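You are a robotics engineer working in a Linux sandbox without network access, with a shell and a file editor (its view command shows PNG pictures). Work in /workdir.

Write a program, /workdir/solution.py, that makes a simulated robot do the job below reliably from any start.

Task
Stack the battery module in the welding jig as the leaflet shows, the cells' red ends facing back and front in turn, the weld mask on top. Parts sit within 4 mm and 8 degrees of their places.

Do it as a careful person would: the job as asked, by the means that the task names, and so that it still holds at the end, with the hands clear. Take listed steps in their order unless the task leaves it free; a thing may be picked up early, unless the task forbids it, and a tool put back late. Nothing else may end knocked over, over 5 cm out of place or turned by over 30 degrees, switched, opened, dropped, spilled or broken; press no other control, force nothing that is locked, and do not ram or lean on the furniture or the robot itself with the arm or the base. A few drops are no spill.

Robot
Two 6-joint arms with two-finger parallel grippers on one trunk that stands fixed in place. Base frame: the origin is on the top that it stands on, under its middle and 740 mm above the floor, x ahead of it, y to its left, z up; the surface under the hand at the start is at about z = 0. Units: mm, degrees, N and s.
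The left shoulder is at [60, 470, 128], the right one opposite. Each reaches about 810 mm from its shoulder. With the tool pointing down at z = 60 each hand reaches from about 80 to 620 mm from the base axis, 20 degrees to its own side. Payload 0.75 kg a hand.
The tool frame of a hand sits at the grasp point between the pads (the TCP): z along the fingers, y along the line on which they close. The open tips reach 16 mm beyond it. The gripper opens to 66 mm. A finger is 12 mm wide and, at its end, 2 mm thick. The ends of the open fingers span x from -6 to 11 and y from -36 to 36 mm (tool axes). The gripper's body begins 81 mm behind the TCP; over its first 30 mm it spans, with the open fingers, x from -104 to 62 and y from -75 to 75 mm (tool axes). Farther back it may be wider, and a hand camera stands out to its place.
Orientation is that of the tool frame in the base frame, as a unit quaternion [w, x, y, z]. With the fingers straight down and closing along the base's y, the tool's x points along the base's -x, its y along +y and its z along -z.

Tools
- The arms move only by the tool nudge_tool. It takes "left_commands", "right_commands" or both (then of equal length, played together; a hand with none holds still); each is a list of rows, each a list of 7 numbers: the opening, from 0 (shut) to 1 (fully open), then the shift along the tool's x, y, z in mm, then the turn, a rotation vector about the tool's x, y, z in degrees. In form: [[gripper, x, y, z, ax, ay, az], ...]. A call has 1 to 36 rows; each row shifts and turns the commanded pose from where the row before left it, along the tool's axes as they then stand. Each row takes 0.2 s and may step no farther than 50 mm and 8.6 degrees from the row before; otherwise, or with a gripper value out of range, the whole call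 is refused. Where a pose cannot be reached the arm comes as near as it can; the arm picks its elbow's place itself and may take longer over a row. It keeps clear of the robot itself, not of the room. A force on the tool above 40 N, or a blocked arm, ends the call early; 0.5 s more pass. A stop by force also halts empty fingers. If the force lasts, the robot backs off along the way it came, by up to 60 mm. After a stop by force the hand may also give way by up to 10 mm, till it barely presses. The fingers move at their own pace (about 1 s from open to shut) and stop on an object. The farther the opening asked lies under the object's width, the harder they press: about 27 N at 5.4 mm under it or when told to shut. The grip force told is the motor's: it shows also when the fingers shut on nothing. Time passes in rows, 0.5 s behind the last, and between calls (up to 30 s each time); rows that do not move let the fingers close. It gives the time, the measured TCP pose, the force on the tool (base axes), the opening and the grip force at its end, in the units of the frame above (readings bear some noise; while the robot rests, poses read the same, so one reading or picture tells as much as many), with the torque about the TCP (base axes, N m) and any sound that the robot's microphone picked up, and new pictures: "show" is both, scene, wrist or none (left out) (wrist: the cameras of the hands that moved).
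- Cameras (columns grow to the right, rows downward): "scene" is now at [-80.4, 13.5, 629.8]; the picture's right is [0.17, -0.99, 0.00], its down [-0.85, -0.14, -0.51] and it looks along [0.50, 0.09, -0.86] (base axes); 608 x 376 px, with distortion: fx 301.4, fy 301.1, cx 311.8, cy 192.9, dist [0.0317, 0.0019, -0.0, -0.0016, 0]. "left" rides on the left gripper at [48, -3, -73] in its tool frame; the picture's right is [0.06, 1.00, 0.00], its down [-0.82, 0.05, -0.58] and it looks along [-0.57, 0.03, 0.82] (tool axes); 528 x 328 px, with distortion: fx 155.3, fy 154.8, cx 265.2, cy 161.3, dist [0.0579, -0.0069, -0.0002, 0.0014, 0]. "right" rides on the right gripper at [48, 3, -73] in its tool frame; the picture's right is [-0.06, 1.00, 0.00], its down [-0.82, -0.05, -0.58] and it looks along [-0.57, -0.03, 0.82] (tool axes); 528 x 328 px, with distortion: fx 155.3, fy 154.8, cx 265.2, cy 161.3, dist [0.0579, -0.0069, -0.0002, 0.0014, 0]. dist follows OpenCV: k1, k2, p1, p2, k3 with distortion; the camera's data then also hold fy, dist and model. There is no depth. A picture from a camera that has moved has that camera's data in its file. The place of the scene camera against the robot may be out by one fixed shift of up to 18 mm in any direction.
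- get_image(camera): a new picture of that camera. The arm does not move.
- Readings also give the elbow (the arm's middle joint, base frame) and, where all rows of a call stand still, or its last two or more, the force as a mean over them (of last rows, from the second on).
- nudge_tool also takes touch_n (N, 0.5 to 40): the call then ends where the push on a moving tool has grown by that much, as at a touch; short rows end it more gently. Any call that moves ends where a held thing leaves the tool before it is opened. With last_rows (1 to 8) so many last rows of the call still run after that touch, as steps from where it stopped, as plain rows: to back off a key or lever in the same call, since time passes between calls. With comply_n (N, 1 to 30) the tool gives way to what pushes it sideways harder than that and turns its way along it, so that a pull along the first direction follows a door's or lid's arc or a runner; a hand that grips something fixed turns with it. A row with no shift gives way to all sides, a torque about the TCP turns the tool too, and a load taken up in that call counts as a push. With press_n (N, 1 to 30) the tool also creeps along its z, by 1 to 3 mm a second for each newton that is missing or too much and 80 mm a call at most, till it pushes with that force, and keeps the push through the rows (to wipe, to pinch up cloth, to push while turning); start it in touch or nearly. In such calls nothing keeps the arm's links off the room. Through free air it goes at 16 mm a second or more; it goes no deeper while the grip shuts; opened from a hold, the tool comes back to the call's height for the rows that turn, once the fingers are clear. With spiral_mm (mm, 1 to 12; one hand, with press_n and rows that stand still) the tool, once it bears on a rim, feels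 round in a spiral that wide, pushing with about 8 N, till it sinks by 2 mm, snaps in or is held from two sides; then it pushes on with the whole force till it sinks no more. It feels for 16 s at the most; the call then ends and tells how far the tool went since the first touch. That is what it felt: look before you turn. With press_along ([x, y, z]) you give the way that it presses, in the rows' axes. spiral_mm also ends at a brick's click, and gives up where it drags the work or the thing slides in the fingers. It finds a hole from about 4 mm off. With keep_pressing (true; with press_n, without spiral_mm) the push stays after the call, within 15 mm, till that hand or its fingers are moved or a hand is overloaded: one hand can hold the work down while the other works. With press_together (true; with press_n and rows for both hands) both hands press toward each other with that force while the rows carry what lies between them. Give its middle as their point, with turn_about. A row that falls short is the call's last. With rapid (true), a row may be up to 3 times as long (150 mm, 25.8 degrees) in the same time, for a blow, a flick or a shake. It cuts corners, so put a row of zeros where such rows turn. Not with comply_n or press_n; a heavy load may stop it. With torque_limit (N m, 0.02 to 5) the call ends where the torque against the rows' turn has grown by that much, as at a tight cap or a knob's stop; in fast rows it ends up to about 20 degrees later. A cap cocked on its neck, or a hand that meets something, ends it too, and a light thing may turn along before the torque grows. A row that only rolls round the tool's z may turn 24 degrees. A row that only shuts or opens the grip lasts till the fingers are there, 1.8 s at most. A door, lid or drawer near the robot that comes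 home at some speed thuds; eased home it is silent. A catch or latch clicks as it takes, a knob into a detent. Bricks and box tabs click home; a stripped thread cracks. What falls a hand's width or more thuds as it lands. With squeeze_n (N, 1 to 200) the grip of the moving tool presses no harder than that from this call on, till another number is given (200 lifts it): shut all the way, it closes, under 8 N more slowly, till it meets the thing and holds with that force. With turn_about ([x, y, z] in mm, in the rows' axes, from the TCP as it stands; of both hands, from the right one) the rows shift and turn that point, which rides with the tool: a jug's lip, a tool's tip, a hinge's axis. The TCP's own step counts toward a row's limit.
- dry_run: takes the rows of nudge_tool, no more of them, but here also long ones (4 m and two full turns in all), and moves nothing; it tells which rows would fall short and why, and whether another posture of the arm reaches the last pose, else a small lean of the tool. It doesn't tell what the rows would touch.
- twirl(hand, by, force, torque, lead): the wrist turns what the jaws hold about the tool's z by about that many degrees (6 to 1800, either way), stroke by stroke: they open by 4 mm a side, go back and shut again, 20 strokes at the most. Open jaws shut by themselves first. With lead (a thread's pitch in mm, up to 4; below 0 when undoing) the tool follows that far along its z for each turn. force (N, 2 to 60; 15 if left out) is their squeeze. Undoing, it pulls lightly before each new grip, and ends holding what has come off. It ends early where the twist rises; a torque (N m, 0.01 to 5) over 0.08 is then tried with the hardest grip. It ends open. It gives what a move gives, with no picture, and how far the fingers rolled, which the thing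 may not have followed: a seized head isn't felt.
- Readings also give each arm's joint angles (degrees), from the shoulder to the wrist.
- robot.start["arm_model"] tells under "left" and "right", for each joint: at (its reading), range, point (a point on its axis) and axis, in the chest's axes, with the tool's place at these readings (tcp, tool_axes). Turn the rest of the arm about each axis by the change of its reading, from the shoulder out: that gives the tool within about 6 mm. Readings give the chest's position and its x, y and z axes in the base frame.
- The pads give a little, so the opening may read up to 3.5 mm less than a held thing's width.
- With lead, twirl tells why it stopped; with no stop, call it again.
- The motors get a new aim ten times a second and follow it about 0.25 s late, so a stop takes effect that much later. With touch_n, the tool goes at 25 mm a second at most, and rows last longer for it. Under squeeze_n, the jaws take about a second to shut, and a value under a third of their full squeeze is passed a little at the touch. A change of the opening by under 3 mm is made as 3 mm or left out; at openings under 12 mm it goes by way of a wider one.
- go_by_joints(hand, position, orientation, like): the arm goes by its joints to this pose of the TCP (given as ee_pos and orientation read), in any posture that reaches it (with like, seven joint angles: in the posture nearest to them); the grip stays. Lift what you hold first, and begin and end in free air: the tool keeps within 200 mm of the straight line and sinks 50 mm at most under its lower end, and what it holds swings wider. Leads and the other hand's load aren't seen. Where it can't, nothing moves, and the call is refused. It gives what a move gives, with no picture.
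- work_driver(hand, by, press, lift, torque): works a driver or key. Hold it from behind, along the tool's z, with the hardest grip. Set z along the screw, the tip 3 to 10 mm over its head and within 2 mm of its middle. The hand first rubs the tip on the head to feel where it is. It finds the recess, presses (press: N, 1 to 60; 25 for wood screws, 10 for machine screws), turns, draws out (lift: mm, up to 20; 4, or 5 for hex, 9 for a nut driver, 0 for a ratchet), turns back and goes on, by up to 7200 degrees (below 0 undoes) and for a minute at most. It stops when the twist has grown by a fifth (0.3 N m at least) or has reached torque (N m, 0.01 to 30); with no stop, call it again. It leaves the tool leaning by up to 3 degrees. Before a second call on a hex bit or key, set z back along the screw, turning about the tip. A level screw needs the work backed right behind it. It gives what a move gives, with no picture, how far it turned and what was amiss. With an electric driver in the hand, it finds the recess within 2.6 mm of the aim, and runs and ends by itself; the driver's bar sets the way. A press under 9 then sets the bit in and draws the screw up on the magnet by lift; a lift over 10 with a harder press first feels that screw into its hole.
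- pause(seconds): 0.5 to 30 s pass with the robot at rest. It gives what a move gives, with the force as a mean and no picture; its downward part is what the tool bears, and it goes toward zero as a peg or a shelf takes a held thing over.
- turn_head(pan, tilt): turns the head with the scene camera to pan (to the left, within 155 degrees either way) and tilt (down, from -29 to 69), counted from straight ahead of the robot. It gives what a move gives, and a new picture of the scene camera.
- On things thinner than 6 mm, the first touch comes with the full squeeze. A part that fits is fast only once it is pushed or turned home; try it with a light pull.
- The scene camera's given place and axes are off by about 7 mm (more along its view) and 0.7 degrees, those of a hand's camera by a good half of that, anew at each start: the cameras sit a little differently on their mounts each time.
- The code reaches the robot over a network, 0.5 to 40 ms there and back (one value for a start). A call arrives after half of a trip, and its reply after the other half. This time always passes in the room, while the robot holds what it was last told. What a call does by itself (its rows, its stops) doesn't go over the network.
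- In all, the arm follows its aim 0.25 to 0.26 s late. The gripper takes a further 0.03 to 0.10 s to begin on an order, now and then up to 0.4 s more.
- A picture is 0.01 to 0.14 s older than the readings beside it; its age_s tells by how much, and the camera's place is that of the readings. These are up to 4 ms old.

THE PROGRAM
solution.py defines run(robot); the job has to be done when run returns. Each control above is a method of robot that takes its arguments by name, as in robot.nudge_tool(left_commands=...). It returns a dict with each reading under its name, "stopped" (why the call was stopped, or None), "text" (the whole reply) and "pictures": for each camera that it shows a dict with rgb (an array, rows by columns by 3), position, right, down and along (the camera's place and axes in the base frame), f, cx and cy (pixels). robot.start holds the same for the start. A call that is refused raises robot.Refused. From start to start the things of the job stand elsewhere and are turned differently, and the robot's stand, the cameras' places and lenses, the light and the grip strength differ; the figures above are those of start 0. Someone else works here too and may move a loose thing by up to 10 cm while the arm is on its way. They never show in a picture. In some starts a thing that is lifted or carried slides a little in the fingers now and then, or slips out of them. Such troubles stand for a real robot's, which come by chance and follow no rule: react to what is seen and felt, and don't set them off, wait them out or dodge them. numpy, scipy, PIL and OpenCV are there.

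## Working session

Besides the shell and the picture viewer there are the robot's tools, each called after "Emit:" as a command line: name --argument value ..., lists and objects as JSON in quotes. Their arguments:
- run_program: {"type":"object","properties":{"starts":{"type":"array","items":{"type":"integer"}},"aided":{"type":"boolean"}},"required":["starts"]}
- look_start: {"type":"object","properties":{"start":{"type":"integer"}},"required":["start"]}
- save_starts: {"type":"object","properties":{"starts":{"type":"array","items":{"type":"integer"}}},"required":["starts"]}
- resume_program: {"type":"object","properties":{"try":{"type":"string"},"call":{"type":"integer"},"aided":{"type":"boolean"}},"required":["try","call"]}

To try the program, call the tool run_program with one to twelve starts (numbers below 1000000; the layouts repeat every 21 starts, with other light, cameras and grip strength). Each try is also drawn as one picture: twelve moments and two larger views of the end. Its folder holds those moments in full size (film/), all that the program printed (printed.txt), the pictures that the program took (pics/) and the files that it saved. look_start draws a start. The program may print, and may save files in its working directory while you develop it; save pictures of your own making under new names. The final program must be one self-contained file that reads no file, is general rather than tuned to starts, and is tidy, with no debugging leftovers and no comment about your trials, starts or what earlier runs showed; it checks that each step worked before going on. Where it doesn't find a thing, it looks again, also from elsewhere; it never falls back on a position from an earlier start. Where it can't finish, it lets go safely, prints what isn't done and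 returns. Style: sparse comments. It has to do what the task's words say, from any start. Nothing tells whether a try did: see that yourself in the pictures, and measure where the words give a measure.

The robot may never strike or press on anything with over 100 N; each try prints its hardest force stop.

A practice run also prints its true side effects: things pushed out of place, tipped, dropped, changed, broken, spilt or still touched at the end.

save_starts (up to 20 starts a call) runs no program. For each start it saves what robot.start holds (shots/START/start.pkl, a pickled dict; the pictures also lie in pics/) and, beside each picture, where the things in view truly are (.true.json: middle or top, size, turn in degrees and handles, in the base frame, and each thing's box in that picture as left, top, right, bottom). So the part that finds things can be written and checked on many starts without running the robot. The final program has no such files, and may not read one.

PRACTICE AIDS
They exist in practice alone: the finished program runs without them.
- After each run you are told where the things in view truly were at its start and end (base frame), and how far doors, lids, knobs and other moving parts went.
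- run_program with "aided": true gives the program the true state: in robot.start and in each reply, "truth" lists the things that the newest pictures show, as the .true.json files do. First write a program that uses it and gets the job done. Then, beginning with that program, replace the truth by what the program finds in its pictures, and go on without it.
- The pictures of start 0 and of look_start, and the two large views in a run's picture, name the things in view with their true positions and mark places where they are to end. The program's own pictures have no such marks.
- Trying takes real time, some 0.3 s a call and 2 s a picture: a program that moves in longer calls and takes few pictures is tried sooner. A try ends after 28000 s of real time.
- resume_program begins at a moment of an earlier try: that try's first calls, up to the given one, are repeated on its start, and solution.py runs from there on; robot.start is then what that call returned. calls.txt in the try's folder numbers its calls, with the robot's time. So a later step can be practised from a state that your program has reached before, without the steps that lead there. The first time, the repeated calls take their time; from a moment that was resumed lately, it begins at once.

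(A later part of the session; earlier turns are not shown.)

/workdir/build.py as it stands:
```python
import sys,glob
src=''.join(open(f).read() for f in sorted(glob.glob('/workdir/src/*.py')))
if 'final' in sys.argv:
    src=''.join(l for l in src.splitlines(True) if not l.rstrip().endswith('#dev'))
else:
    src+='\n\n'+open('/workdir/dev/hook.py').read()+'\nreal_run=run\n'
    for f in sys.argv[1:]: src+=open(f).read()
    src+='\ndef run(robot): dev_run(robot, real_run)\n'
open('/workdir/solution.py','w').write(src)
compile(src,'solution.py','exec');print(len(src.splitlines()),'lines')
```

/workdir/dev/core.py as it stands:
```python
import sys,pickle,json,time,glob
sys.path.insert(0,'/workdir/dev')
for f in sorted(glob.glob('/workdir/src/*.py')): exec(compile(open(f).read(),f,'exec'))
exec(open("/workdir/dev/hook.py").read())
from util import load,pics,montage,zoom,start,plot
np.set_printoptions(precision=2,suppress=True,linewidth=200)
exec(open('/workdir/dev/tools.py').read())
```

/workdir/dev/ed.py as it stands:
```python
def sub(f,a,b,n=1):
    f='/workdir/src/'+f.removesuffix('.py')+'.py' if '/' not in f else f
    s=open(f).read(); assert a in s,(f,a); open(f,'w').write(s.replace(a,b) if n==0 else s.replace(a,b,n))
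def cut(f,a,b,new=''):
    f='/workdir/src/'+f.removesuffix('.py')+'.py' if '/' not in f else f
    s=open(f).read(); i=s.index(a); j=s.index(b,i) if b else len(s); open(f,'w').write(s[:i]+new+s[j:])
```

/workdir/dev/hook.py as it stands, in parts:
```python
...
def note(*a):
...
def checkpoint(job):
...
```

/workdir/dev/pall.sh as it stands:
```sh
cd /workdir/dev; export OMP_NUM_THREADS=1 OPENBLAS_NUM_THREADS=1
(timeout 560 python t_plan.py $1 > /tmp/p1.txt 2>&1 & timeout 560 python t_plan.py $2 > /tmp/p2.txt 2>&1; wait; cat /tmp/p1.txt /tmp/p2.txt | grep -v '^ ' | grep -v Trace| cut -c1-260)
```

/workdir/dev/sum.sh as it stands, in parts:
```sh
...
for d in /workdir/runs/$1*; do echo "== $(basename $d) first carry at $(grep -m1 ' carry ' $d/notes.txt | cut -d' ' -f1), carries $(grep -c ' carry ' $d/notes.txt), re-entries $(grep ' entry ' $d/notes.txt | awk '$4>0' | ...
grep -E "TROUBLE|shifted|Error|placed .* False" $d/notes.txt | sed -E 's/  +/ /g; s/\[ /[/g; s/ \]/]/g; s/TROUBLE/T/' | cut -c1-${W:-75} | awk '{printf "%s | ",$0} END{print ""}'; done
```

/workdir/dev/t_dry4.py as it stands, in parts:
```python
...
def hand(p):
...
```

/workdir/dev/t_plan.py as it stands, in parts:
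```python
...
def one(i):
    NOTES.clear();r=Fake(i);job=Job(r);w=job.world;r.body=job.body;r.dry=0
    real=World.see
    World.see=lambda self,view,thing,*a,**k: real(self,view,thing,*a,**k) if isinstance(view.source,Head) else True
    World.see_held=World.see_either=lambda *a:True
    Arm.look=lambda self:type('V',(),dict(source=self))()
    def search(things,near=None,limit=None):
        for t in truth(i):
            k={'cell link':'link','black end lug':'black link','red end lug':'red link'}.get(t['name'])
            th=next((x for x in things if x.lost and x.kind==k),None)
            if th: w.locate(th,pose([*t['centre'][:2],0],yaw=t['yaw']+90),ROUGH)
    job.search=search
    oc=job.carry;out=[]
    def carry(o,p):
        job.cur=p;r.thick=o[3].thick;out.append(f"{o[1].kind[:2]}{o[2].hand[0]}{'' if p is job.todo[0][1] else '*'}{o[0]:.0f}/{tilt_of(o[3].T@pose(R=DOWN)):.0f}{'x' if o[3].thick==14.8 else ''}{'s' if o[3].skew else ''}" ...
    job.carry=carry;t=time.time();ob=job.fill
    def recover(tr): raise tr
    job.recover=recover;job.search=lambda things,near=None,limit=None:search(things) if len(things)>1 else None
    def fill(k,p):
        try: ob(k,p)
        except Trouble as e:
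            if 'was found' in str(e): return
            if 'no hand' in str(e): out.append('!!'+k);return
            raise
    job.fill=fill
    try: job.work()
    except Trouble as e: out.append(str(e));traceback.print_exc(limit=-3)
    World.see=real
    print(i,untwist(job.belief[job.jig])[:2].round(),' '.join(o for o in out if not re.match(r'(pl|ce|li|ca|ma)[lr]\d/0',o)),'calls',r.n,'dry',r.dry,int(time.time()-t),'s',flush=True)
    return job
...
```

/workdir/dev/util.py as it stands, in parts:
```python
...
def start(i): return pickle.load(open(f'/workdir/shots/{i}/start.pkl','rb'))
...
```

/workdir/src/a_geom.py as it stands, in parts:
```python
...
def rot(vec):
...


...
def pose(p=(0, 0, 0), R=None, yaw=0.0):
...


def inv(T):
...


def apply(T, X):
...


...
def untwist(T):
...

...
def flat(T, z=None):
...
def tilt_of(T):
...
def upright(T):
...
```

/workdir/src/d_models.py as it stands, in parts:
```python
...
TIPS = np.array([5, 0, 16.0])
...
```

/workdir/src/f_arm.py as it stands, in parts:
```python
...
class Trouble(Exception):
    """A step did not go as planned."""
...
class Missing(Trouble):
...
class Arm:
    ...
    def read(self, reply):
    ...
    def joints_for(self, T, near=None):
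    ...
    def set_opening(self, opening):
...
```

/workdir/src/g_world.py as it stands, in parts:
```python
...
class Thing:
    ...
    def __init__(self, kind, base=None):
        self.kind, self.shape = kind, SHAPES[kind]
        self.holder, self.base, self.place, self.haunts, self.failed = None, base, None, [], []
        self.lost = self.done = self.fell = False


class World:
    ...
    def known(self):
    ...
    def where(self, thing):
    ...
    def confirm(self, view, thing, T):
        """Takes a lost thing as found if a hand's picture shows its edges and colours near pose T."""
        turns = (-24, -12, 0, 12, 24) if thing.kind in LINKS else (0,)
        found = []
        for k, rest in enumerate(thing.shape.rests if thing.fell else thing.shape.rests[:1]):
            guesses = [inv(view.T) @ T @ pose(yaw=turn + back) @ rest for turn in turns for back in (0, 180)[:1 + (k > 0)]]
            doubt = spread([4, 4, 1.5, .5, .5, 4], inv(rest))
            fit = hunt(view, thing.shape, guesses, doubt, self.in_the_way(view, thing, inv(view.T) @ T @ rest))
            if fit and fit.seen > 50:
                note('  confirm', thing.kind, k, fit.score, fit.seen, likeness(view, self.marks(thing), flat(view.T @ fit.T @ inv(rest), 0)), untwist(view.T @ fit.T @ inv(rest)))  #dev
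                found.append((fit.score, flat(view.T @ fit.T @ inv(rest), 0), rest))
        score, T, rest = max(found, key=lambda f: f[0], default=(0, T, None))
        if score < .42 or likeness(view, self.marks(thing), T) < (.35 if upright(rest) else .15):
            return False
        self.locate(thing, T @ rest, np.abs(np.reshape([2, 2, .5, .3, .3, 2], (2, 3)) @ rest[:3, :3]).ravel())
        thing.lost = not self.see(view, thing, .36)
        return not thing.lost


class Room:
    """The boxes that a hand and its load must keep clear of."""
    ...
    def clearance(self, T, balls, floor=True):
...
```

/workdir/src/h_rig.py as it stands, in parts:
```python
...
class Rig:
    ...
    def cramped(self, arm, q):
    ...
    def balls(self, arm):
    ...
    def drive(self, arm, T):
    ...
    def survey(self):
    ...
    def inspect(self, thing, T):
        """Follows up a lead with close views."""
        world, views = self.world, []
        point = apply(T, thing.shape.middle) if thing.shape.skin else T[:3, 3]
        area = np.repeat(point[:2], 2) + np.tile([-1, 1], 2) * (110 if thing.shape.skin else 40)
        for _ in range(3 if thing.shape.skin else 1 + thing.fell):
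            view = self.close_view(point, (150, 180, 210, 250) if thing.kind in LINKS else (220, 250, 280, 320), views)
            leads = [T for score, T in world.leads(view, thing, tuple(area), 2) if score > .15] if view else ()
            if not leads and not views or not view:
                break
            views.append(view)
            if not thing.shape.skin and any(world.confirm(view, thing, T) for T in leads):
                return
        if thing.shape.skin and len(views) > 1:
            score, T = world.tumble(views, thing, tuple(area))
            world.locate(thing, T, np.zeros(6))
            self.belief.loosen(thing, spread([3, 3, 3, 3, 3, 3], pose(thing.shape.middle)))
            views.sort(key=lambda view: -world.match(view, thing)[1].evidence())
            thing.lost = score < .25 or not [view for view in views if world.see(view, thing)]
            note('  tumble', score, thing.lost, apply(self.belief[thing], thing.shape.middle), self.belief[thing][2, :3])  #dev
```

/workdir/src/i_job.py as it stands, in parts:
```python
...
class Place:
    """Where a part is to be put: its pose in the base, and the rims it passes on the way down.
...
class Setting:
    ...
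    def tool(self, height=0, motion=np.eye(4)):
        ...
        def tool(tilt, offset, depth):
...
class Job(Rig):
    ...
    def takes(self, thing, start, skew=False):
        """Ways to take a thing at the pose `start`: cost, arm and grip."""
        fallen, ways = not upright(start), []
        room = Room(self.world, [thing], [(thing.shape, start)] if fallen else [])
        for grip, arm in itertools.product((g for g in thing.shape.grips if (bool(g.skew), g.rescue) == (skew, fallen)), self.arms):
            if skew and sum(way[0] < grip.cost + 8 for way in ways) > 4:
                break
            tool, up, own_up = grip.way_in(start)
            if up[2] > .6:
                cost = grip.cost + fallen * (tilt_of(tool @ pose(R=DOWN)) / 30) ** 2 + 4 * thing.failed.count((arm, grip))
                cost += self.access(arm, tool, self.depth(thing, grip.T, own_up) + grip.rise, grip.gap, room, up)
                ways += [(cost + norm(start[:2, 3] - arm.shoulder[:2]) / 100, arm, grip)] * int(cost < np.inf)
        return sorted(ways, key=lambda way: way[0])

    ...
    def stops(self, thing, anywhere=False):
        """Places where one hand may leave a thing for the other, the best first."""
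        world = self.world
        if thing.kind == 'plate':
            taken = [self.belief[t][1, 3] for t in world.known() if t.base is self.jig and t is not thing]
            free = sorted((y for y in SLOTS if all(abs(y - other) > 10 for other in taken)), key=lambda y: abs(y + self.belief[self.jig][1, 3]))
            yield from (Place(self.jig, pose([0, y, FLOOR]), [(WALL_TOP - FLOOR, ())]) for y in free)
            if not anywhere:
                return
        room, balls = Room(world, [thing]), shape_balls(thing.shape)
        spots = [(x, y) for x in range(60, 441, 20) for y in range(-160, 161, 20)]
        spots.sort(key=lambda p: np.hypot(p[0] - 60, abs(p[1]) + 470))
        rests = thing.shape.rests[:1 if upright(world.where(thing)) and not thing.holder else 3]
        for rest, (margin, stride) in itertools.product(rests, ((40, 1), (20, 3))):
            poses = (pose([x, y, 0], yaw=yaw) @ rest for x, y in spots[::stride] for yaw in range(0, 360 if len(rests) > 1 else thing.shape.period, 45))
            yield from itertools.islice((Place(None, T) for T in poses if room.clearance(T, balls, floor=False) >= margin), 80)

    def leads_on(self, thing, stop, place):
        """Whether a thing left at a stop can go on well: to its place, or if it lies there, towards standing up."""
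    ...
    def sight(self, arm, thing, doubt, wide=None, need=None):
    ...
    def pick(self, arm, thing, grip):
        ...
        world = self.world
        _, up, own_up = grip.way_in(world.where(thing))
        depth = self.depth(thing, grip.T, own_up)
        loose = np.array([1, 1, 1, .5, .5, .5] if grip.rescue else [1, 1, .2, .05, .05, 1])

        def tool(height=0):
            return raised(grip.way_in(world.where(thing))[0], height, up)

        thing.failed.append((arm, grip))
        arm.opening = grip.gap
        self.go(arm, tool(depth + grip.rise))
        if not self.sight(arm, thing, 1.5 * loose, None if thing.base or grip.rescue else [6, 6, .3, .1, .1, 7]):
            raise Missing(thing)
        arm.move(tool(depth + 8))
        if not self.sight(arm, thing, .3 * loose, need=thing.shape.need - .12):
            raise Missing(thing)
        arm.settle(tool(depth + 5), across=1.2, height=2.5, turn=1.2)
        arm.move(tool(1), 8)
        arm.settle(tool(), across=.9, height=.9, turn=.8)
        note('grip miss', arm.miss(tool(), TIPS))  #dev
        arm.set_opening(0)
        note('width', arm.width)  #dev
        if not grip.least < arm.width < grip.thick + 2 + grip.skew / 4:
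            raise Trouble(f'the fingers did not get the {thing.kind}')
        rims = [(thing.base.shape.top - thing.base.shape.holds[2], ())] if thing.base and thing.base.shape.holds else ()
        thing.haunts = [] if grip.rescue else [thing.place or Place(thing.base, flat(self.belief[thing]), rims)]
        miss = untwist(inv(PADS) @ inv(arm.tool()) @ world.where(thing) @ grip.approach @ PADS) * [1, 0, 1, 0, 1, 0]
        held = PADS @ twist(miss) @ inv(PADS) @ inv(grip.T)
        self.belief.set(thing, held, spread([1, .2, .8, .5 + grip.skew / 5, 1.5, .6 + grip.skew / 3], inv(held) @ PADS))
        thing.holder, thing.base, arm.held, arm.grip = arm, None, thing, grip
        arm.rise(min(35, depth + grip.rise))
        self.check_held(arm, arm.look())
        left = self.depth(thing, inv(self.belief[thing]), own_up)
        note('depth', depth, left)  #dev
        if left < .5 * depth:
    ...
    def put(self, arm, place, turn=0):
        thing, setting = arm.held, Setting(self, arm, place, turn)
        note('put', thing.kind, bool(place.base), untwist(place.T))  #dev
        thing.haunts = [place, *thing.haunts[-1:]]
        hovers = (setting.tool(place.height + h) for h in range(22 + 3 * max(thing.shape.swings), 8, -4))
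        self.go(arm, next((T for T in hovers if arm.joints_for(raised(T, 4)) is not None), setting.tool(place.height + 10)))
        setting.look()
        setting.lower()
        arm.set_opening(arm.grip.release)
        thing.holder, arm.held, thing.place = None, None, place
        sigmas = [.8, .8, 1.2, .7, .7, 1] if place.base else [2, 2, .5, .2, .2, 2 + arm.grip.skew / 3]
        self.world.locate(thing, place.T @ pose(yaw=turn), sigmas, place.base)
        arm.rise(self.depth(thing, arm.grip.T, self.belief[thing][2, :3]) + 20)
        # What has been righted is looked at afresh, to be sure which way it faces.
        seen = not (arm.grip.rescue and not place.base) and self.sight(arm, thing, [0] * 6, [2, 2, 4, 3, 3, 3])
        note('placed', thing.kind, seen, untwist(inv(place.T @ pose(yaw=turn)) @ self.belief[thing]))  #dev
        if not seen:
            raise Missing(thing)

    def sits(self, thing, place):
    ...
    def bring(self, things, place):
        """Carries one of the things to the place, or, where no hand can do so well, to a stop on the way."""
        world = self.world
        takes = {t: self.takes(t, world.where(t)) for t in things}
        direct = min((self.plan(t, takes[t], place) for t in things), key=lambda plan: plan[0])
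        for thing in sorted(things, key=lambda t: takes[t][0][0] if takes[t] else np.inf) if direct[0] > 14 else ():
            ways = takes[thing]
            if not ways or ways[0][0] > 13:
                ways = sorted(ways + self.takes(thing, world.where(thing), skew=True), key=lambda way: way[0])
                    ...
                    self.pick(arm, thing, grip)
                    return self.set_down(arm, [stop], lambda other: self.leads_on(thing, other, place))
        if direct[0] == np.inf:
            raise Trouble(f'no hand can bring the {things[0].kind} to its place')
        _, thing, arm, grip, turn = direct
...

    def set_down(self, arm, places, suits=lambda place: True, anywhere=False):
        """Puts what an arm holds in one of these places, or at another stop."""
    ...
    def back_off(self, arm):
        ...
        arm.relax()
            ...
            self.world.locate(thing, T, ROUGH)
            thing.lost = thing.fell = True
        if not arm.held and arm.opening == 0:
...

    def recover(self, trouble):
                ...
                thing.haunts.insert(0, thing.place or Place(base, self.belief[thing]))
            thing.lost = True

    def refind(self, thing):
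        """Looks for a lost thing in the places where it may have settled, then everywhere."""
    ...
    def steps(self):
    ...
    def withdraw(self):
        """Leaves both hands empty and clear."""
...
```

```bash
cd /workdir; python - <<'E'
import sys; sys.path.insert(0,'dev')
from ed import *
sub('i_job',"""        thing.haunts = [] if grip.rescue else [thing.place or Place(thing.base, flat(self.belief[thing]), rims)]
""","""        thing.haunts = [thing.place or Place(thing.base, self.belief[thing] if grip.rescue else flat(self.belief[thing]), rims)]
""")
sub('i_job',"        thing.failed.append((arm, grip))\n","        thing.tried.append((arm, grip))\n")
sub('i_job',"thing.failed.count","thing.tried.count")
sub('g_world',"self.haunts, self.failed","self.haunts, self.tried")
sub('g_world',"self.lost = self.done = self.fell = False","self.lost = self.done = self.handled = False")
sub('g_world',"if thing.fell else","if thing.handled else")
sub('h_rig',"1 + thing.fell","1 + thing.handled")
sub('i_job',"thing.lost = thing.fell = True","thing.lost = True")
sub('i_job',"        arm.set_opening(0)\n","        thing.handled = True\n        arm.set_opening(0)\n")
sub('i_job',"""        seen = not (arm.grip.rescue and not place.base) and self.sight(arm, thing, [0] * 6, [2, 2, 4, 3, 3, 3])
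        note('placed', thing.kind, seen, untwist(inv(place.T @ pose(yaw=turn)) @ self.belief[thing]))  #dev
        if not seen:
            raise Missing(thing)
""","""        thing.lost = arm.grip.rescue and not place.base
        if not thing.lost and not self.sight(arm, thing, [0] * 6, [2, 2, 4, 3, 3, 3]):
            raise Missing(thing)
        note('placed', thing.kind, untwist(inv(place.T @ pose(yaw=turn)) @ self.belief[thing]))  #dev
""")
sub('i_job',"                    return self.set_down(arm, [stop], lambda other: self.leads_on(thing, other, place))\n","                    self.set_down(arm, [stop], lambda other: self.leads_on(thing, other, place))\n                    return thing.tried.clear()\n")
sub('i_job',"range(0, 360 if len(rests) > 1 else thing.shape.period, 45))","range(0, thing.shape.period if upright(rest) else 360, 45))")
sub('i_job',"        rests = thing.shape.rests[:1 if upright(world.where(thing)) and not thing.holder else 3]\n","        fallen = thing.holder.grip.rescue if thing.holder else not upright(world.where(thing))\n        rests = thing.shape.rests[:3 if fallen else 1]\n")
E
python - <<'E'
s=open('/workdir/dev/t_plan.py').read()
a=s.index("    oc=job.carry;out=[]");b=s.index("t=time.time();ob=job.fill")
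s=s[:a]+'''    oc=job.pick;op=job.put;out=[]
    def pick(arm,th,g):
        r.thick=g.thick;out.append(f"{th.kind[:2]}{arm.hand[0]}0/{g.lean:.0f}{'x' if g.thick==14.8 else ''}{'s' if g.skew else ''}");oc(arm,th,g)
    def put(arm,p,turn=0):
        if p is not job.todo[0][1]: out[-1]='*'+out[-1]
        op(arm,p,turn)
    job.pick=pick;job.put=put;'''+s[b:]
open('/workdir/dev/t_plan.py','w').write(s)
E
python build.py; time bash dev/pall.sh "0 3 4 5 6 7" "10 11 12 13 14 20"
```

```text
2108 lines
0 [246.  81.] *plr0/0 *plr0/0 *plr0/0 plr0/10 *car0/20 cal0/20 lil0/10 lil0/30 *lir0/0 lil0/10 mal0/20 calls 440 dry 251 37 s
3 [246.  12.] *plr0/0 plr0/10 cel0/10 cel0/18 lil0/10 *lir0/20x lir0/10 calls 383 dry 255 32 s
4 [249. -35.] cel0/18 cel0/18 *cel0/10 cer0/10 lir0/10 *lir0/10x mal0/10 calls 381 dry 339 34 s
5 [252.  18.] *plr0/0 plr0/10 cel0/10 cel0/18 calls 368 dry 83 27 s
6 [244. -14.] plr0/10 cel0/18 cel0/10 *cel0/0 lir0/10 lir0/10 *lir0/15s lir0/10 calls 377 dry 345 35 s
7 [246.  77.] *plr0/0 *plr0/0 *plr0/0 plr0/10 *car0/20 cal0/20 lil0/10 *lir0/20 lil0/10 mal0/20 calls 439 dry 258 39 s
10 [241. -28.] cel0/18 cel0/10 *cel0/0 lir0/10 lir0/20 mal0/10 calls 361 dry 118 25 s
11 [251. -22.] plr0/10 cel0/18 cel0/10 *cel0/18 lir0/10 lir0/10 lir0/20 mal0/10 calls 361 dry 157 26 s
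12 [252. -29.] cel0/18 cel0/10 *cel0/18 car0/10 lir0/30 mal0/20 calls 365 dry 152 27 s
13 [258.  72.] *plr0/0 *plr0/0 *plr0/0 plr0/10 car0/20 *lir0/20 lil0/20 calls 422 dry 135 30 s
14 [237. -18.] plr0/10 cel0/18 cel0/10 *cel0/0 lir0/10 lir0/20 mal0/10 calls 364 dry 171 31 s
FileNotFoundError: [Errno 2] No such file or directory: '/workdir/shots/20/start.pkl'
real	3m28.037s
user	5m45.806s
sys	0m3.215s
```

```bash
cd /workdir; cat > dev/x_drop.py <<'E'
def drop(job, arm, rng, tilt, shift, up):
    a = rng.uniform(0, 2 * np.pi); T = arm.tool(); p = apply(T, TIPS)
    for k in range(20):
        G = pose(p + [*rng.uniform(-shift, shift, 2), rng.uniform(*up)], rot(np.array([np.cos(a), np.sin(a), 0]) * rng.uniform(*tilt) * (1 - k / 20))) @ pose(-p) @ T
        a += 1
        if arm.joints_for(G, arm.q) is not None and Room(job.world).clearance(G, job.balls(arm)) > 5 and not job.cramped(arm, arm.joints_for(G, arm.q)): break
    job.drive(arm, G)
    note('DROP', arm.held.kind, untwist(job.world.where(arm.held)))
    arm.set_opening(min(66, arm.width + 10)); arm.set_opening(0)
    t = Trouble('dropped'); job.recover(t)

def rescue(job, t, place):
    pending = None
    for _ in range(8):
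        try:
            if pending: job.recover(pending); pending = None
            if t.lost: job.refind(t)
            if t.lost: note('RESULT lost', t.kind); return
            note('STATE', t.kind, untwist(job.world.where(t)), tilt_of(job.world.where(t)))
            if upright(job.world.where(t)): note('RESULT upright', t.kind); return
            job.bring([t], place)
        except Trouble as e:
            note('TROUBLE', e); pending = e
    note('RESULT failed', t.kind)

def real_run(robot):
    job = Job(robot); job.survey(); w = job.world; job.todo = job.steps()
    rng = np.random.default_rng(int(robot.start['left_ee_pos'][0] * 10) + SEED)
    for kind in KINDS:
        checkpoint(job)
        try:
            ways = sorted(((x, t) for t in w.known() if t.kind == kind and not t.handled for x in job.takes(t, w.where(t))[:1]), key=lambda x: x[0][0])
            if not ways: continue
            (_, arm, grip), t = ways[0]
            job.pick(arm, t, grip)
            drop(job, arm, rng, *{'cell': ((0, 25), 20, (0, 25)), 'plate': ((0, 12), 15, (0, 25))}.get(kind, ((35, 75), 10, (30, 60))))
            checkpoint(job)
            rescue(job, t, next(p for k, p in job.todo if k == kind))
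        except Trouble as e:
            note('TROUBLE outer', e); job.recover(e)
    job.withdraw()
E
echo "SEED=0;KINDS=['cell','link','cell','black link','link','cell','red link']" > dev/x_par.py; python build.py dev/x_par.py dev/x_drop.py
```

```text
2150 lines
```

Emit:
run_program --starts '[3,10,18]'

```text
start 3: the program ran to its end; ended at 1730 s after 2651 calls; force stops 1, the hardest at 41 N; side effects: none; picture: runs/026_start3/film.png
truly, at the start (base frame, mm): small battery cell middle [341.0, 406.0, 65.0], turned -93.0 degrees; small battery cell middle [338.0, 344.0, 65.0], turned -93.0 degrees; small battery cell middle [334.0, 282.0, 65.0], turned -93.0 degrees; small battery cell middle [445.0, 400.0, 65.0], turned -93.0 degrees; small battery cell middle [442.0, 338.0, 65.0], turned -93.0 degrees; small battery cell middle [438.0, 276.0, 65.0], turned -93.0 degrees; insulating plate middle [402.0, -177.0, 57.0], turned -88.0 degrees; insulating plate middle [403.0, -213.0, 57.0], turned -88.0 degrees; insulating plate middle [405.0, -249.0, 57.0], turned -88.0 degrees; insulating plate middle [406.0, -285.0, 57.0], turned -88.0 degrees; insulating plate middle [408.0, -321.0, 57.0], turned -88.0 degrees; link carrier middle [201.0, -285.0, 7.0], turned -91.0 degrees; cell link middle [488.0, -261.0, 8.0], turned -132.0 degrees; cell link middle [33.0, -178.0, 8.0], turned -73.0 degrees; cell link middle [316.0, -309.0, 8.0], turned 180.0 degrees; cell link middle [377.0, -16.0, 8.0], turned -33.0 degrees
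truly, at the end (base frame, mm): small battery cell middle [343.0, 407.0, 65.0], turned -93.0 degrees; small battery cell middle [337.0, 343.0, 65.0], turned -93.0 degrees; small battery cell middle [366.0, 279.0, 66.0], turned -93.0 degrees; small battery cell middle [446.0, 400.0, 65.0], turned -93.0 degrees; small battery cell middle [442.0, 338.0, 65.0], turned -93.0 degrees; small battery cell middle [446.0, 276.0, 68.0], turned -93.0 degrees; insulating plate middle [402.0, -177.0, 57.0], turned -88.0 degrees; insulating plate middle [403.0, -213.0, 57.0], turned -88.0 degrees; insulating plate middle [405.0, -249.0, 57.0], turned -88.0 degrees; insulating plate middle [406.0, -285.0, 57.0], turned -88.0 degrees; insulating plate middle [408.0, -321.0, 57.0], turned -88.0 degrees; link carrier middle [201.0, -285.0, 7.0], turned -91.0 degrees; cell link middle [488.0, -261.0, 8.0], turned -132.0 degrees; cell link middle [-36.0, -182.0, 8.0], turned -73.0 degrees; cell link middle [120.0, -37.0, 8.0], turned -44.0 degrees; cell link middle [99.0, 82.0, 8.0], turned 45.0 degrees
calls 2651 wall 1481 cpu 414

start 10: the program ran to its end; ended at 1155 s after 1216 calls; force stops 1, the hardest at 44 N; side effects: none; picture: runs/026_start10/film.png
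truly, at the start (base frame, mm): small battery cell middle [313.0, 336.0, 65.0], turned -81.0 degrees; small battery cell middle [323.0, 275.0, 65.0], turned -81.0 degrees; small battery cell middle [333.0, 214.0, 65.0], turned -81.0 degrees; small battery cell middle [415.0, 353.0, 65.0], turned -81.0 degrees; small battery cell middle [425.0, 292.0, 65.0], turned -81.0 degrees; small battery cell middle [435.0, 231.0, 65.0], turned -81.0 degrees; insulating plate middle [390.0, -200.0, 57.0], turned -87.0 degrees; insulating plate middle [392.0, -236.0, 57.0], turned -87.0 degrees; insulating plate middle [393.0, -272.0, 57.0], turned -87.0 degrees; insulating plate middle [395.0, -308.0, 57.0], turned -87.0 degrees; insulating plate middle [396.0, -343.0, 57.0], turned -87.0 degrees; link carrier middle [189.0, -308.0, 7.0], turned -10.0 degrees; cell link middle [364.0, 52.0, 8.0], turned -104.0 degrees; cell link middle [86.0, -169.0, 8.0], turned 58.0 degrees; cell link middle [426.0, 65.0, 8.0], turned -35.0 degrees; cell link middle [433.0, -464.0, 8.0], turned 40.0 degrees
truly, at the end (base frame, mm): small battery cell middle [316.0, 311.0, 70.0], turned -71.0 degrees; small battery cell middle [325.0, 263.0, 66.0], turned -81.0 degrees; small battery cell middle [128.0, -3.0, 60.0], turned 90.0 degrees; small battery cell middle [415.0, 353.0, 65.0], turned -81.0 degrees; small battery cell middle [425.0, 292.0, 65.0], turned -81.0 degrees; small battery cell middle [435.0, 231.0, 65.0], turned -81.0 degrees; insulating plate middle [390.0, -200.0, 57.0], turned -87.0 degrees; insulating plate middle [392.0, -236.0, 57.0], turned -87.0 degrees; insulating plate middle [393.0, -272.0, 57.0], turned -87.0 degrees; insulating plate middle [395.0, -308.0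, 57.0], turned -87.0 degrees; insulating plate middle [396.0, -343.0, 57.0], turned -87.0 degrees; link carrier middle [113.0, -272.0, 7.0], turned -10.0 degrees; cell link middle [364.0, 52.0, 8.0], turned -104.0 degrees; cell link middle [86.0, -169.0, 8.0], turned 58.0 degrees; cell link middle [426.0, 65.0, 8.0], turned -35.0 degrees; cell link middle [124.0, -51.0, 8.0], turned 45.0 degrees
calls 1216 wall 904 cpu 232

start 18: the program ran to its end; ended at 1443 s after 817 calls; force stops 0; side effects: none; picture: runs/026_start18/film.png
truly, at the start (base frame, mm): small battery cell middle [220.0, 327.0, 65.0], turned -83.0 degrees; small battery cell middle [228.0, 265.0, 65.0], turned -83.0 degrees; small battery cell middle [235.0, 204.0, 65.0], turned -83.0 degrees; small battery cell middle [324.0, 339.0, 65.0], turned -83.0 degrees; small battery cell middle [331.0, 278.0, 65.0], turned -83.0 degrees; small battery cell middle [339.0, 216.0, 65.0], turned -83.0 degrees; insulating plate middle [320.0, -244.0, 57.0], turned -92.0 degrees; insulating plate middle [319.0, -280.0, 57.0], turned -92.0 degrees; insulating plate middle [318.0, -316.0, 57.0], turned -92.0 degrees; insulating plate middle [317.0, -352.0, 57.0], turned -92.0 degrees; insulating plate middle [316.0, -388.0, 57.0], turned -92.0 degrees; link carrier middle [10.0, -259.0, 7.0], turned 83.0 degrees; cell link middle [104.0, -285.0, 8.0], turned 119.0 degrees; cell link middle [404.0, -408.0, 8.0], turned 173.0 degrees; cell link middle [341.0, -116.0, 8.0], turned -42.0 degrees; cell link middle [448.0, -327.0, 8.0], turned -1.0 degrees
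truly, at the end (base frame, mm): small battery cell middle [212.0, 308.0, 72.0], turned -83.0 degrees; small battery cell middle [229.0, 264.0, 65.0], turned -84.0 degrees; small battery cell middle [235.0, 203.0, 65.0], turned -83.0 degrees; small battery cell middle [337.0, 315.0, 82.0], turned -91.0 degrees; small battery cell middle [331.0, 278.0, 65.0], turned -83.0 degrees; small battery cell middle [339.0, 216.0, 65.0], turned -83.0 degrees; insulating plate middle [320.0, -244.0, 57.0], turned -92.0 degrees; insulating plate middle [319.0, -280.0, 57.0], turned -92.0 degrees; insulating plate middle [318.0, -316.0, 57.0], turned -92.0 degrees; insulating plate middle [317.0, -352.0, 57.0], turned -92.0 degrees; insulating plate middle [316.0, -388.0, 57.0], turned -92.0 degrees; link carrier middle [10.0, -259.0, 7.0], turned 83.0 degrees; cell link middle [106.0, -292.0, 8.0], turned 126.0 degrees; cell link middle [404.0, -408.0, 8.0], turned 173.0 degrees; cell link middle [341.0, -116.0, 8.0], turned -42.0 degrees; cell link middle [448.0, -327.0, 8.0], turned -1.0 degrees
calls 817 wall 1036 cpu 244
```

```bash
cd /workdir; for s in 3 10 18; do echo == $s; grep -E " carry | put |DROP|STATE|RESULT|TROUBLE|tumble|Error|shifted" runs/026_start$s/notes.txt | sed -E 's/  +/ /g; s/\[ /[/g; s/ \]/]/g; s/([0-9])\.[0-9]+/\1/g' | cut -c1-88 | awk '{k=$2$3$4$5$6; if(k!=p)printf "%s | ",$0; p=k} END{print ""}' | cut -c1-3600; done
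```

```text
== 3
64 carry cell left [346 406 5. -0. -0. -3] lean 0 56 0 False | 80 DROP cell [308 387 47 -8 12 -2] | 83 put cell True [-52 61 4 0. 0. 0] | 85 shifted cell 0 0 [9 -0 23 0 1 -1.] | 107 STATE cell [344 406 4 -0 0 -3.] 0 | 107 RESULT upright cell | 113 carry link right [378 -15 -0 -0. -0. 56] lean 0 10 0 False | 129 DROP link [391 -15 74 -28 -31 53] | 137 STATE link [408. -30 7 103 38 -103] 90 | 935 carry link right [408. -30 7 103 38 -103] lean 90 14 0 True | 947 put link False [125 34 7 -100 41 100] | 988 STATE link [127 34 7 -101 42. 100] 90 | 1018 carry link left [127 34 7 -101 42. 100] lean 45 10 0 True | 1059 put link False [100. 80. 0. 0. 0. 135.] | 1104 STATE link [101 80 -0 0. -0. 135] 0 | 1104 RESULT upright link | 1104 carry cell left [340 344 5 -0. -0 -3] lean 0 56 0 False | 1117 DROP cell [327 358 52 9. 1 -3] | 1120 put cell True [-52. -1. 4 0. 0. 0] | 1122 shifted cell 0 0 [7 -0. 27 -0 -10 0] | 1130 shifted cell 0 0 [0 0. 0 -0 3 -0] | 1142 STATE cell [340 343. 5 0 -0 -2] 0 | 1142 RESULT upright cell | 1160 carry black link left [13 148 -0. 0. 0. 163] lean 0 10 0 False | 1182 DROP black link [16 139 75 77. 28 143] | 1192 STATE black link [67 83 15 26 178. -0] 179 | 1335 carry black link left [67 83 15 26 178. -0] lean 165 48 0 True | 1396 put black link False [120. -40. 15. -68 166 0.] | 1693 RESULT lost black link | 1695 carry link right [320. -308. -0 0. -0. 89] lean 10 14 0 False | 1711 DROP link [312 -303 72 11 41 86.] | 1719 STATE link [274 -281 7 17 88 -17] 89 | 1781 carry link right [274 -281 7 17 88 -17] lean 90 48 0 True | 1794 put link False [125 -34 7 100 41 -100] | 1822 shifted link 0 0 [-1 -0 -2 0 20 -0] | 1846 STATE link [107 -49 7 -36 84 36] 90 | 1932 carry link right [107 -49 7 -36 84 36] lean 90 10 0 True | 1968 TROUBLE the right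 arm stopped: stopped in row 2 (right hand): the force on the tool | 1971 STATE link [107 -51 8 -37 85 36.] 90 | 2008 carry link right [107 -51 8 -37 85 36.] lean 90 10 0 True | 2049 TROUBLE the right arm stopped: right hand out of reach, approached as far as the ar | 2051 STATE link [105 -52 9. -36 85 35] 91 | 2095 carry link left [105 -52 9. -36 85 35] lean 90 10 0 True | 2157 put link False [125 -34 7 100 41 -100] | 2229 shifted link 0 0 [2 0. 0 0. -18 0] | 2261 STATE link [122 -37 -0 0 0 45] 0 | 2261 RESULT upright link | 2261 carry cell left [336 282 5 -0 -0 -3] lean 0 56 0 False | 2286 DROP cell [299 283 50 4 15 -3] | 2289 put cell True [-51 -62. 4 0. 0. 0] | 2293 TROUBLE outer the cell slipped out | 2294 carry red link right [544 -318 -0. -0 -0. 13] lean 10 10 0 False | 2307 DROP red link [543 -309. 94 34. -10 13] | 2315 STATE red link [506 -370 7 -52 78 52] 90 | 2540 carry red link right [506 -370 7 -52 78 52] lean 60 10 0 True | 2551 put red link False [85 -94 7 100 41 -100] | 2567 STATE red link [84 -97 7 100 41 -100] 89 | 2608 carry red link right [84 -97 7 100 41 -100] lean 45 10 0 True | 2627 put red link False [80. -100. 0. 0. 0. 45.] | 2646 STATE red link [78 -99 -0 0. 0. 45.] 0 | 2646 RESULT upright red link | 
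== 10
48 carry cell left [309 341 5 -0. -0. 9] lean 0 56 0 False | 60 DROP cell [335 357 53 5 -23 9] | 74 tumble 0 True [297 320. 125] [-0 0 0] | 82 tumble 0 True [287 341 75] [-0 -0 0] | 103 tumble 0 True [495 -613 120] [-0 0. 0] | 111 tumble 0 True [362 -644 31] [-0 0 0.] | 130 tumble 0 True [235 370 62] [-0 -0. 0] | 140 tumble 0 True [265 361 122] [-0 0 0] | 143 RESULT lost cell | 170 carry link right [239 -450 -0 0. -0. 56] lean 0 10 0 False | 184 DROP link [228 -447 87 31 21 54] | 192 STATE link [170 -476. 15 -10 -179 0.] 179 | 192 TROUBLE no hand can bring the link to its place | 193 STATE link [170 -476. 15 -10 -179 0.] 179 | 193 TROUBLE no hand can bring the link to its place | 194 STATE link [170 -476. 15 -10 -179 0.] 179 | 194 TROUBLE no hand can bring the link to its place | 195 STATE link [170 -476. 15 -10 -179 0.] 179 | 195 TROUBLE no hand can bring the link to its place | 196 STATE link [170 -476. 15 -10 -179 0.] 179 | 196 TROUBLE no hand can bring the link to its place | 197 STATE link [170 -476. 15 -10 -179 0.] 179 | 197 TROUBLE no hand can bring the link to its place | 198 STATE link [170 -476. 15 -10 -179 0.] 179 | 198 TROUBLE no hand can bring the link to its place | 199 STATE link [170 -476. 15 -10 -179 0.] 179 | 199 TROUBLE no hand can bring the link to its place | 199 RESULT failed link | 199 carry cell left [317 279 5 -0. -0. 9] lean 0 56 0 False | 202 TROUBLE outer the cell is not where it should be | 225 carry black link left [232 427 0 -0 -0. 56.] lean 0 10 0 False | 241 DROP black link [238. 418. 92 5 50 51] | 249 STATE black link [172 304 7 -120 12 121] 89 | 249 TROUBLE no hand can bring the black link to its place | 250 STATE black link [172 304 7 -120 12 121] 89 | 250 TROUBLE no hand can bring the black link to its place | 251 STATE black link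 [172 304 7 -120 12 121] 89 | 251 TROUBLE no hand can bring the black link to its place | 252 STATE black link [172 304 7 -120 12 121] 89 | 252 TROUBLE no hand can bring the black link to its place | 253 STATE black link [172 304 7 -120 12 121] 89 | 253 TROUBLE no hand can bring the black link to its place | 254 STATE black link [172 304 7 -120 12 121] 89 | 254 TROUBLE no hand can bring the black link to its place | 255 STATE black link [172 304 7 -120 12 121] 89 | 255 TROUBLE no hand can bring the black link to its place | 256 STATE black link [172 304 7 -120 12 121] 89 | 256 TROUBLE no hand can bring the black link to its place | 256 RESULT failed black link | 258 carry link right [432 -457 -0 -0. -0 129] lean 0 10 0 False | 269 DROP link [434 -455 85 -22 -61 118] | 277 STATE link [443 -454 15 -118 -135 0.] 179 | 601 carry link right [443 -454 15 -118 -135 0.] lean 180 48 0 True | 619 put link False [120. -40. 15. -166 68 0.] | 633 STATE link [125. -37 15 166 -68 0.] 179 | 693 carry link left [125. -37 15 166 -68 0.] lean 180 48 0 True | 708 put link False [120. -40. 15. -166 68 0.] | 766 STATE link [172 310 7 8 89 -8] 90 | 988 carry link left [172 310 7 8 89 -8] lean 90 10 0 True | 1001 put link False [125 -34 7 100 41 -100] | 1064 shifted link 0 0 [-0. 0 -1 -0. 5 0] | 1067 TROUBLE the link cannot be put down | 1072 RESULT failed link | 1072 carry cell left [327 218. 5 -0. -0. 9] lean 0 56 0 False | 1089 DROP cell [316 197 40 -18 0 9] | 1092 put cell True [-51 -61 4 0. 0. 0.] | 1096 put cell False [120. 0. 0. 0. 0. 180.] | 1110 shifted cell 0 0 [0 0 15 -1 9 -0] | 1116 STATE cell [122 2 -0 -0 0 179] 0 | 1116 RESULT upright cell | 1121 carry red link right [365 -422 0 -0 -0 124] lean 10 10 0 False | 1132 DROP red link [376 -427. 93 7 -53 115] | 1213 RESULT lost red link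 |
== 18
88 carry cell left [230 265 5. -0. -0. 6] lean 0 56 0 False | 102 DROP cell [240 271 40 0 1 7] | 105 put cell True [-53 -1. 5. 0. 0. -0] | 107 shifted cell 0 0 [-1 -0 19 0. 0 0] | 119 STATE cell [223 263 5 0 0 6] 0 | 119 RESULT upright cell | 135 carry link right [103 -286 -0 0 0. 29] lean 0 10 0 False | 153 DROP link [113 -278 92 -17 -17 28] | 161 STATE link [105 -293. -0 0 0 36] 0 | 161 RESULT upright link | 185 carry cell left [320. 338 6. -0 -0 6] lean 0 56 0 False | 196 DROP cell [314 352 49 -4 -9. 6] | 210 tumble 0 False [319. 315 57] [0. 0 0] | 210 STATE cell [315 347 14 36 1 6] 36 | 237 carry cell left [315 347 14 36 1 6] lean 0 56 0 True | 248 put cell True [0. 80 12. 0. 0. 0.] | 250 TROUBLE the left arm stopped: stopped in row 8 (left hand): the held thing left the  | 260 tumble 0 True [344 319 91] [-0 -0. 0] | 268 tumble 0 True [171 -608 116] [-0 0 0] | 290 tumble 0 True [423 -618 153] [0. 0 1.] | 298 tumble 0 True [340. -644 31] [0 -0 0.] | 323 tumble 0 True [312 346 110] [-1. 0 0] | 332 tumble 0 True [195 -621 105] [-0 0 0] | 332 RESULT lost cell | 346 carry black link left [259 452 -0 -0 -0 172] lean 0 10 0 False | 358 DROP black link [258 456 89 44 26 163] | 366 STATE black link [257 437 0. -0. -0 168.] 0 | 366 RESULT upright black link | 366 carry link left [322 5 0 -0 0 142] lean 0 10 0 False | 383 DROP link [318 -4 74 -32 -18 138] | 394 STATE link [346. 23 7 125 4 -125] 90 | 395 carry link right [346. 23 7 125 4 -125] lean 45 10 0 True | 414 put link False [300. 0. 0. 0. 0. 90.] | 428 STATE link [301 -5 0 0 0 89] 0 | 428 RESULT upright link | 453 carry cell left [214 327 6. -0 0. 7] lean 0 56 0 False | 463 DROP cell [249 337 66 16 -15 7] | 477 tumble 0 True [211 316 136] [-0 0 0] | 485 tumble 0 True [113 -597 152.] [-0. 0 0] | 500 tumble 0 True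 [324 346 141] [-0 -0 1.] | 509 tumble 0 True [362 -602 139] [0 -0. 1.] | 519 tumble 0 True [321 -643 31] [0 -0 0.] | 536 tumble 0 True [175 328 77] [-0 -0 0] | 546 tumble 0 True [224 373 101] [-0 0 0] | 556 tumble 0 True [197 -619 100] [-0 0 0] | 556 RESULT lost cell | 560 carry red link right [143 -361 0 0. -0. 144] lean 10 14 0 False | 592 DROP red link [145 -363 76 -13 52 136] | 601 STATE red link [130 -332 15 -40 -175 0] 179 | 614 carry red link right [130 -332 15 -40 -175 0] lean 180 14 0 True | 626 put red link False [280. 60. 15. -127 127 0.] | 647 STATE red link [284 61 15 128 -126 0] 179 | 647 carry red link left [284 61 15 128 -126 0] lean 180 48 0 True | 657 put red link False [280. 60. 15. -127 127 0.] | 669 STATE red link [280 61 15 -127 -127 0.] 179 | 669 carry red link left [280 61 15 -127 -127 0.] lean 180 48 0 True | 680 put red link False [280. 60. 15. -127 127 0.] | 692 STATE red link [279 64 15 127 127 -0] 179 | 692 carry red link left [279 64 15 127 127 -0] lean 180 48 0 True | 710 put red link False [280. 60. 15. -127 127 0.] | 722 STATE red link [278 61 15 126 127 -0] 179 | 722 carry red link left [278 61 15 126 127 -0] lean 180 48 0 True | 732 put red link False [280. 60. 15. -127 127 0.] | 744 STATE red link [278 61 15 127 -126 0] 179 | 744 carry red link left [278 61 15 127 -126 0] lean 180 48 0 True | 758 put red link False [280. 60. 15. -127 127 0.] | 770 STATE red link [280 61. 15 127 -127 0.] 179 | 770 carry red link left [280 61. 15 127 -127 0.] lean 180 48 0 True | 783 put red link False [280. 60. 15. -127 127 0.] | 795 STATE red link [278 64 15 126 -127 -0.] 179 | 795 carry red link left [278 64 15 126 -127 -0.] lean 180 48 0 True | 806 put red link False [280. 60. 15. -127 127 0.] | 814 RESULT failed red link | 
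```

```bash
cd /workdir; ls; ls runs | tail -5; wc -l src/*.py; cat build.py; ls dev
```

```text
build.py
dev
pics
runs
shots
solution.py
src
start0
024_start0
025_start0
026_start10
026_start18
026_start3
  102 src/a_geom.py
   98 src/b_shape.py
  280 src/c_view.py
  250 src/d_models.py
  116 src/e_kin.py
  274 src/f_arm.py
  273 src/g_world.py
  207 src/h_rig.py
  449 src/i_job.py
 2049 total
import sys,glob
src=''.join(open(f).read() for f in sorted(glob.glob('/workdir/src/*.py')))
if 'final' in sys.argv:
    src=''.join(l for l in src.splitlines(True) if not l.rstrip().endswith('#dev'))
else:
    src+='\n\n'+open('/workdir/dev/hook.py').read()+'\nreal_run=run\n'
    for f in sys.argv[1:]: src+=open(f).read()
    src+='\ndef run(robot): dev_run(robot, real_run)\n'
open('/workdir/solution.py','w').write(src)
compile(src,'solution.py','exec');print(len(src.splitlines()),'lines')
an7.pkl
an7.py
an7b.py
an7c.py
an7d.py
ba0.py
ba1.py
core.py
d.py
ed.py
ex_lib.py
ex_lib2.py
fake.py
g_cell.py
g_fing.py
g_jig.py
g_leaf.py
g_parts.py
g_plate.py
hook.py
jig.pkl
kin.py
mkviews.py
n.sh
off.py
pall.sh
sf.py
sum.sh
t_arr.py
t_dbg.py
t_dry.py
t_dry2.py
t_dry3.py
t_dry4.py
t_held.py
t_held2.py
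t_held3.py
t_hit.py
t_leaf.py
t_links.py
t_oor.py
t_plan.py
t_prof.py
t_sag.py
t_sag2.py
t_sag3.py
t_stop.py
t_sw.py
t_sweep.py
t_table.py
t_why.py
tools.py
util.py
views.pkl
x_drop.py
x_dry.py
x_fric.py
x_hard.py
x_par.py
x_prof.py
x_set.py
x_spiral.py
x_sq.py
x_sq2.py
```

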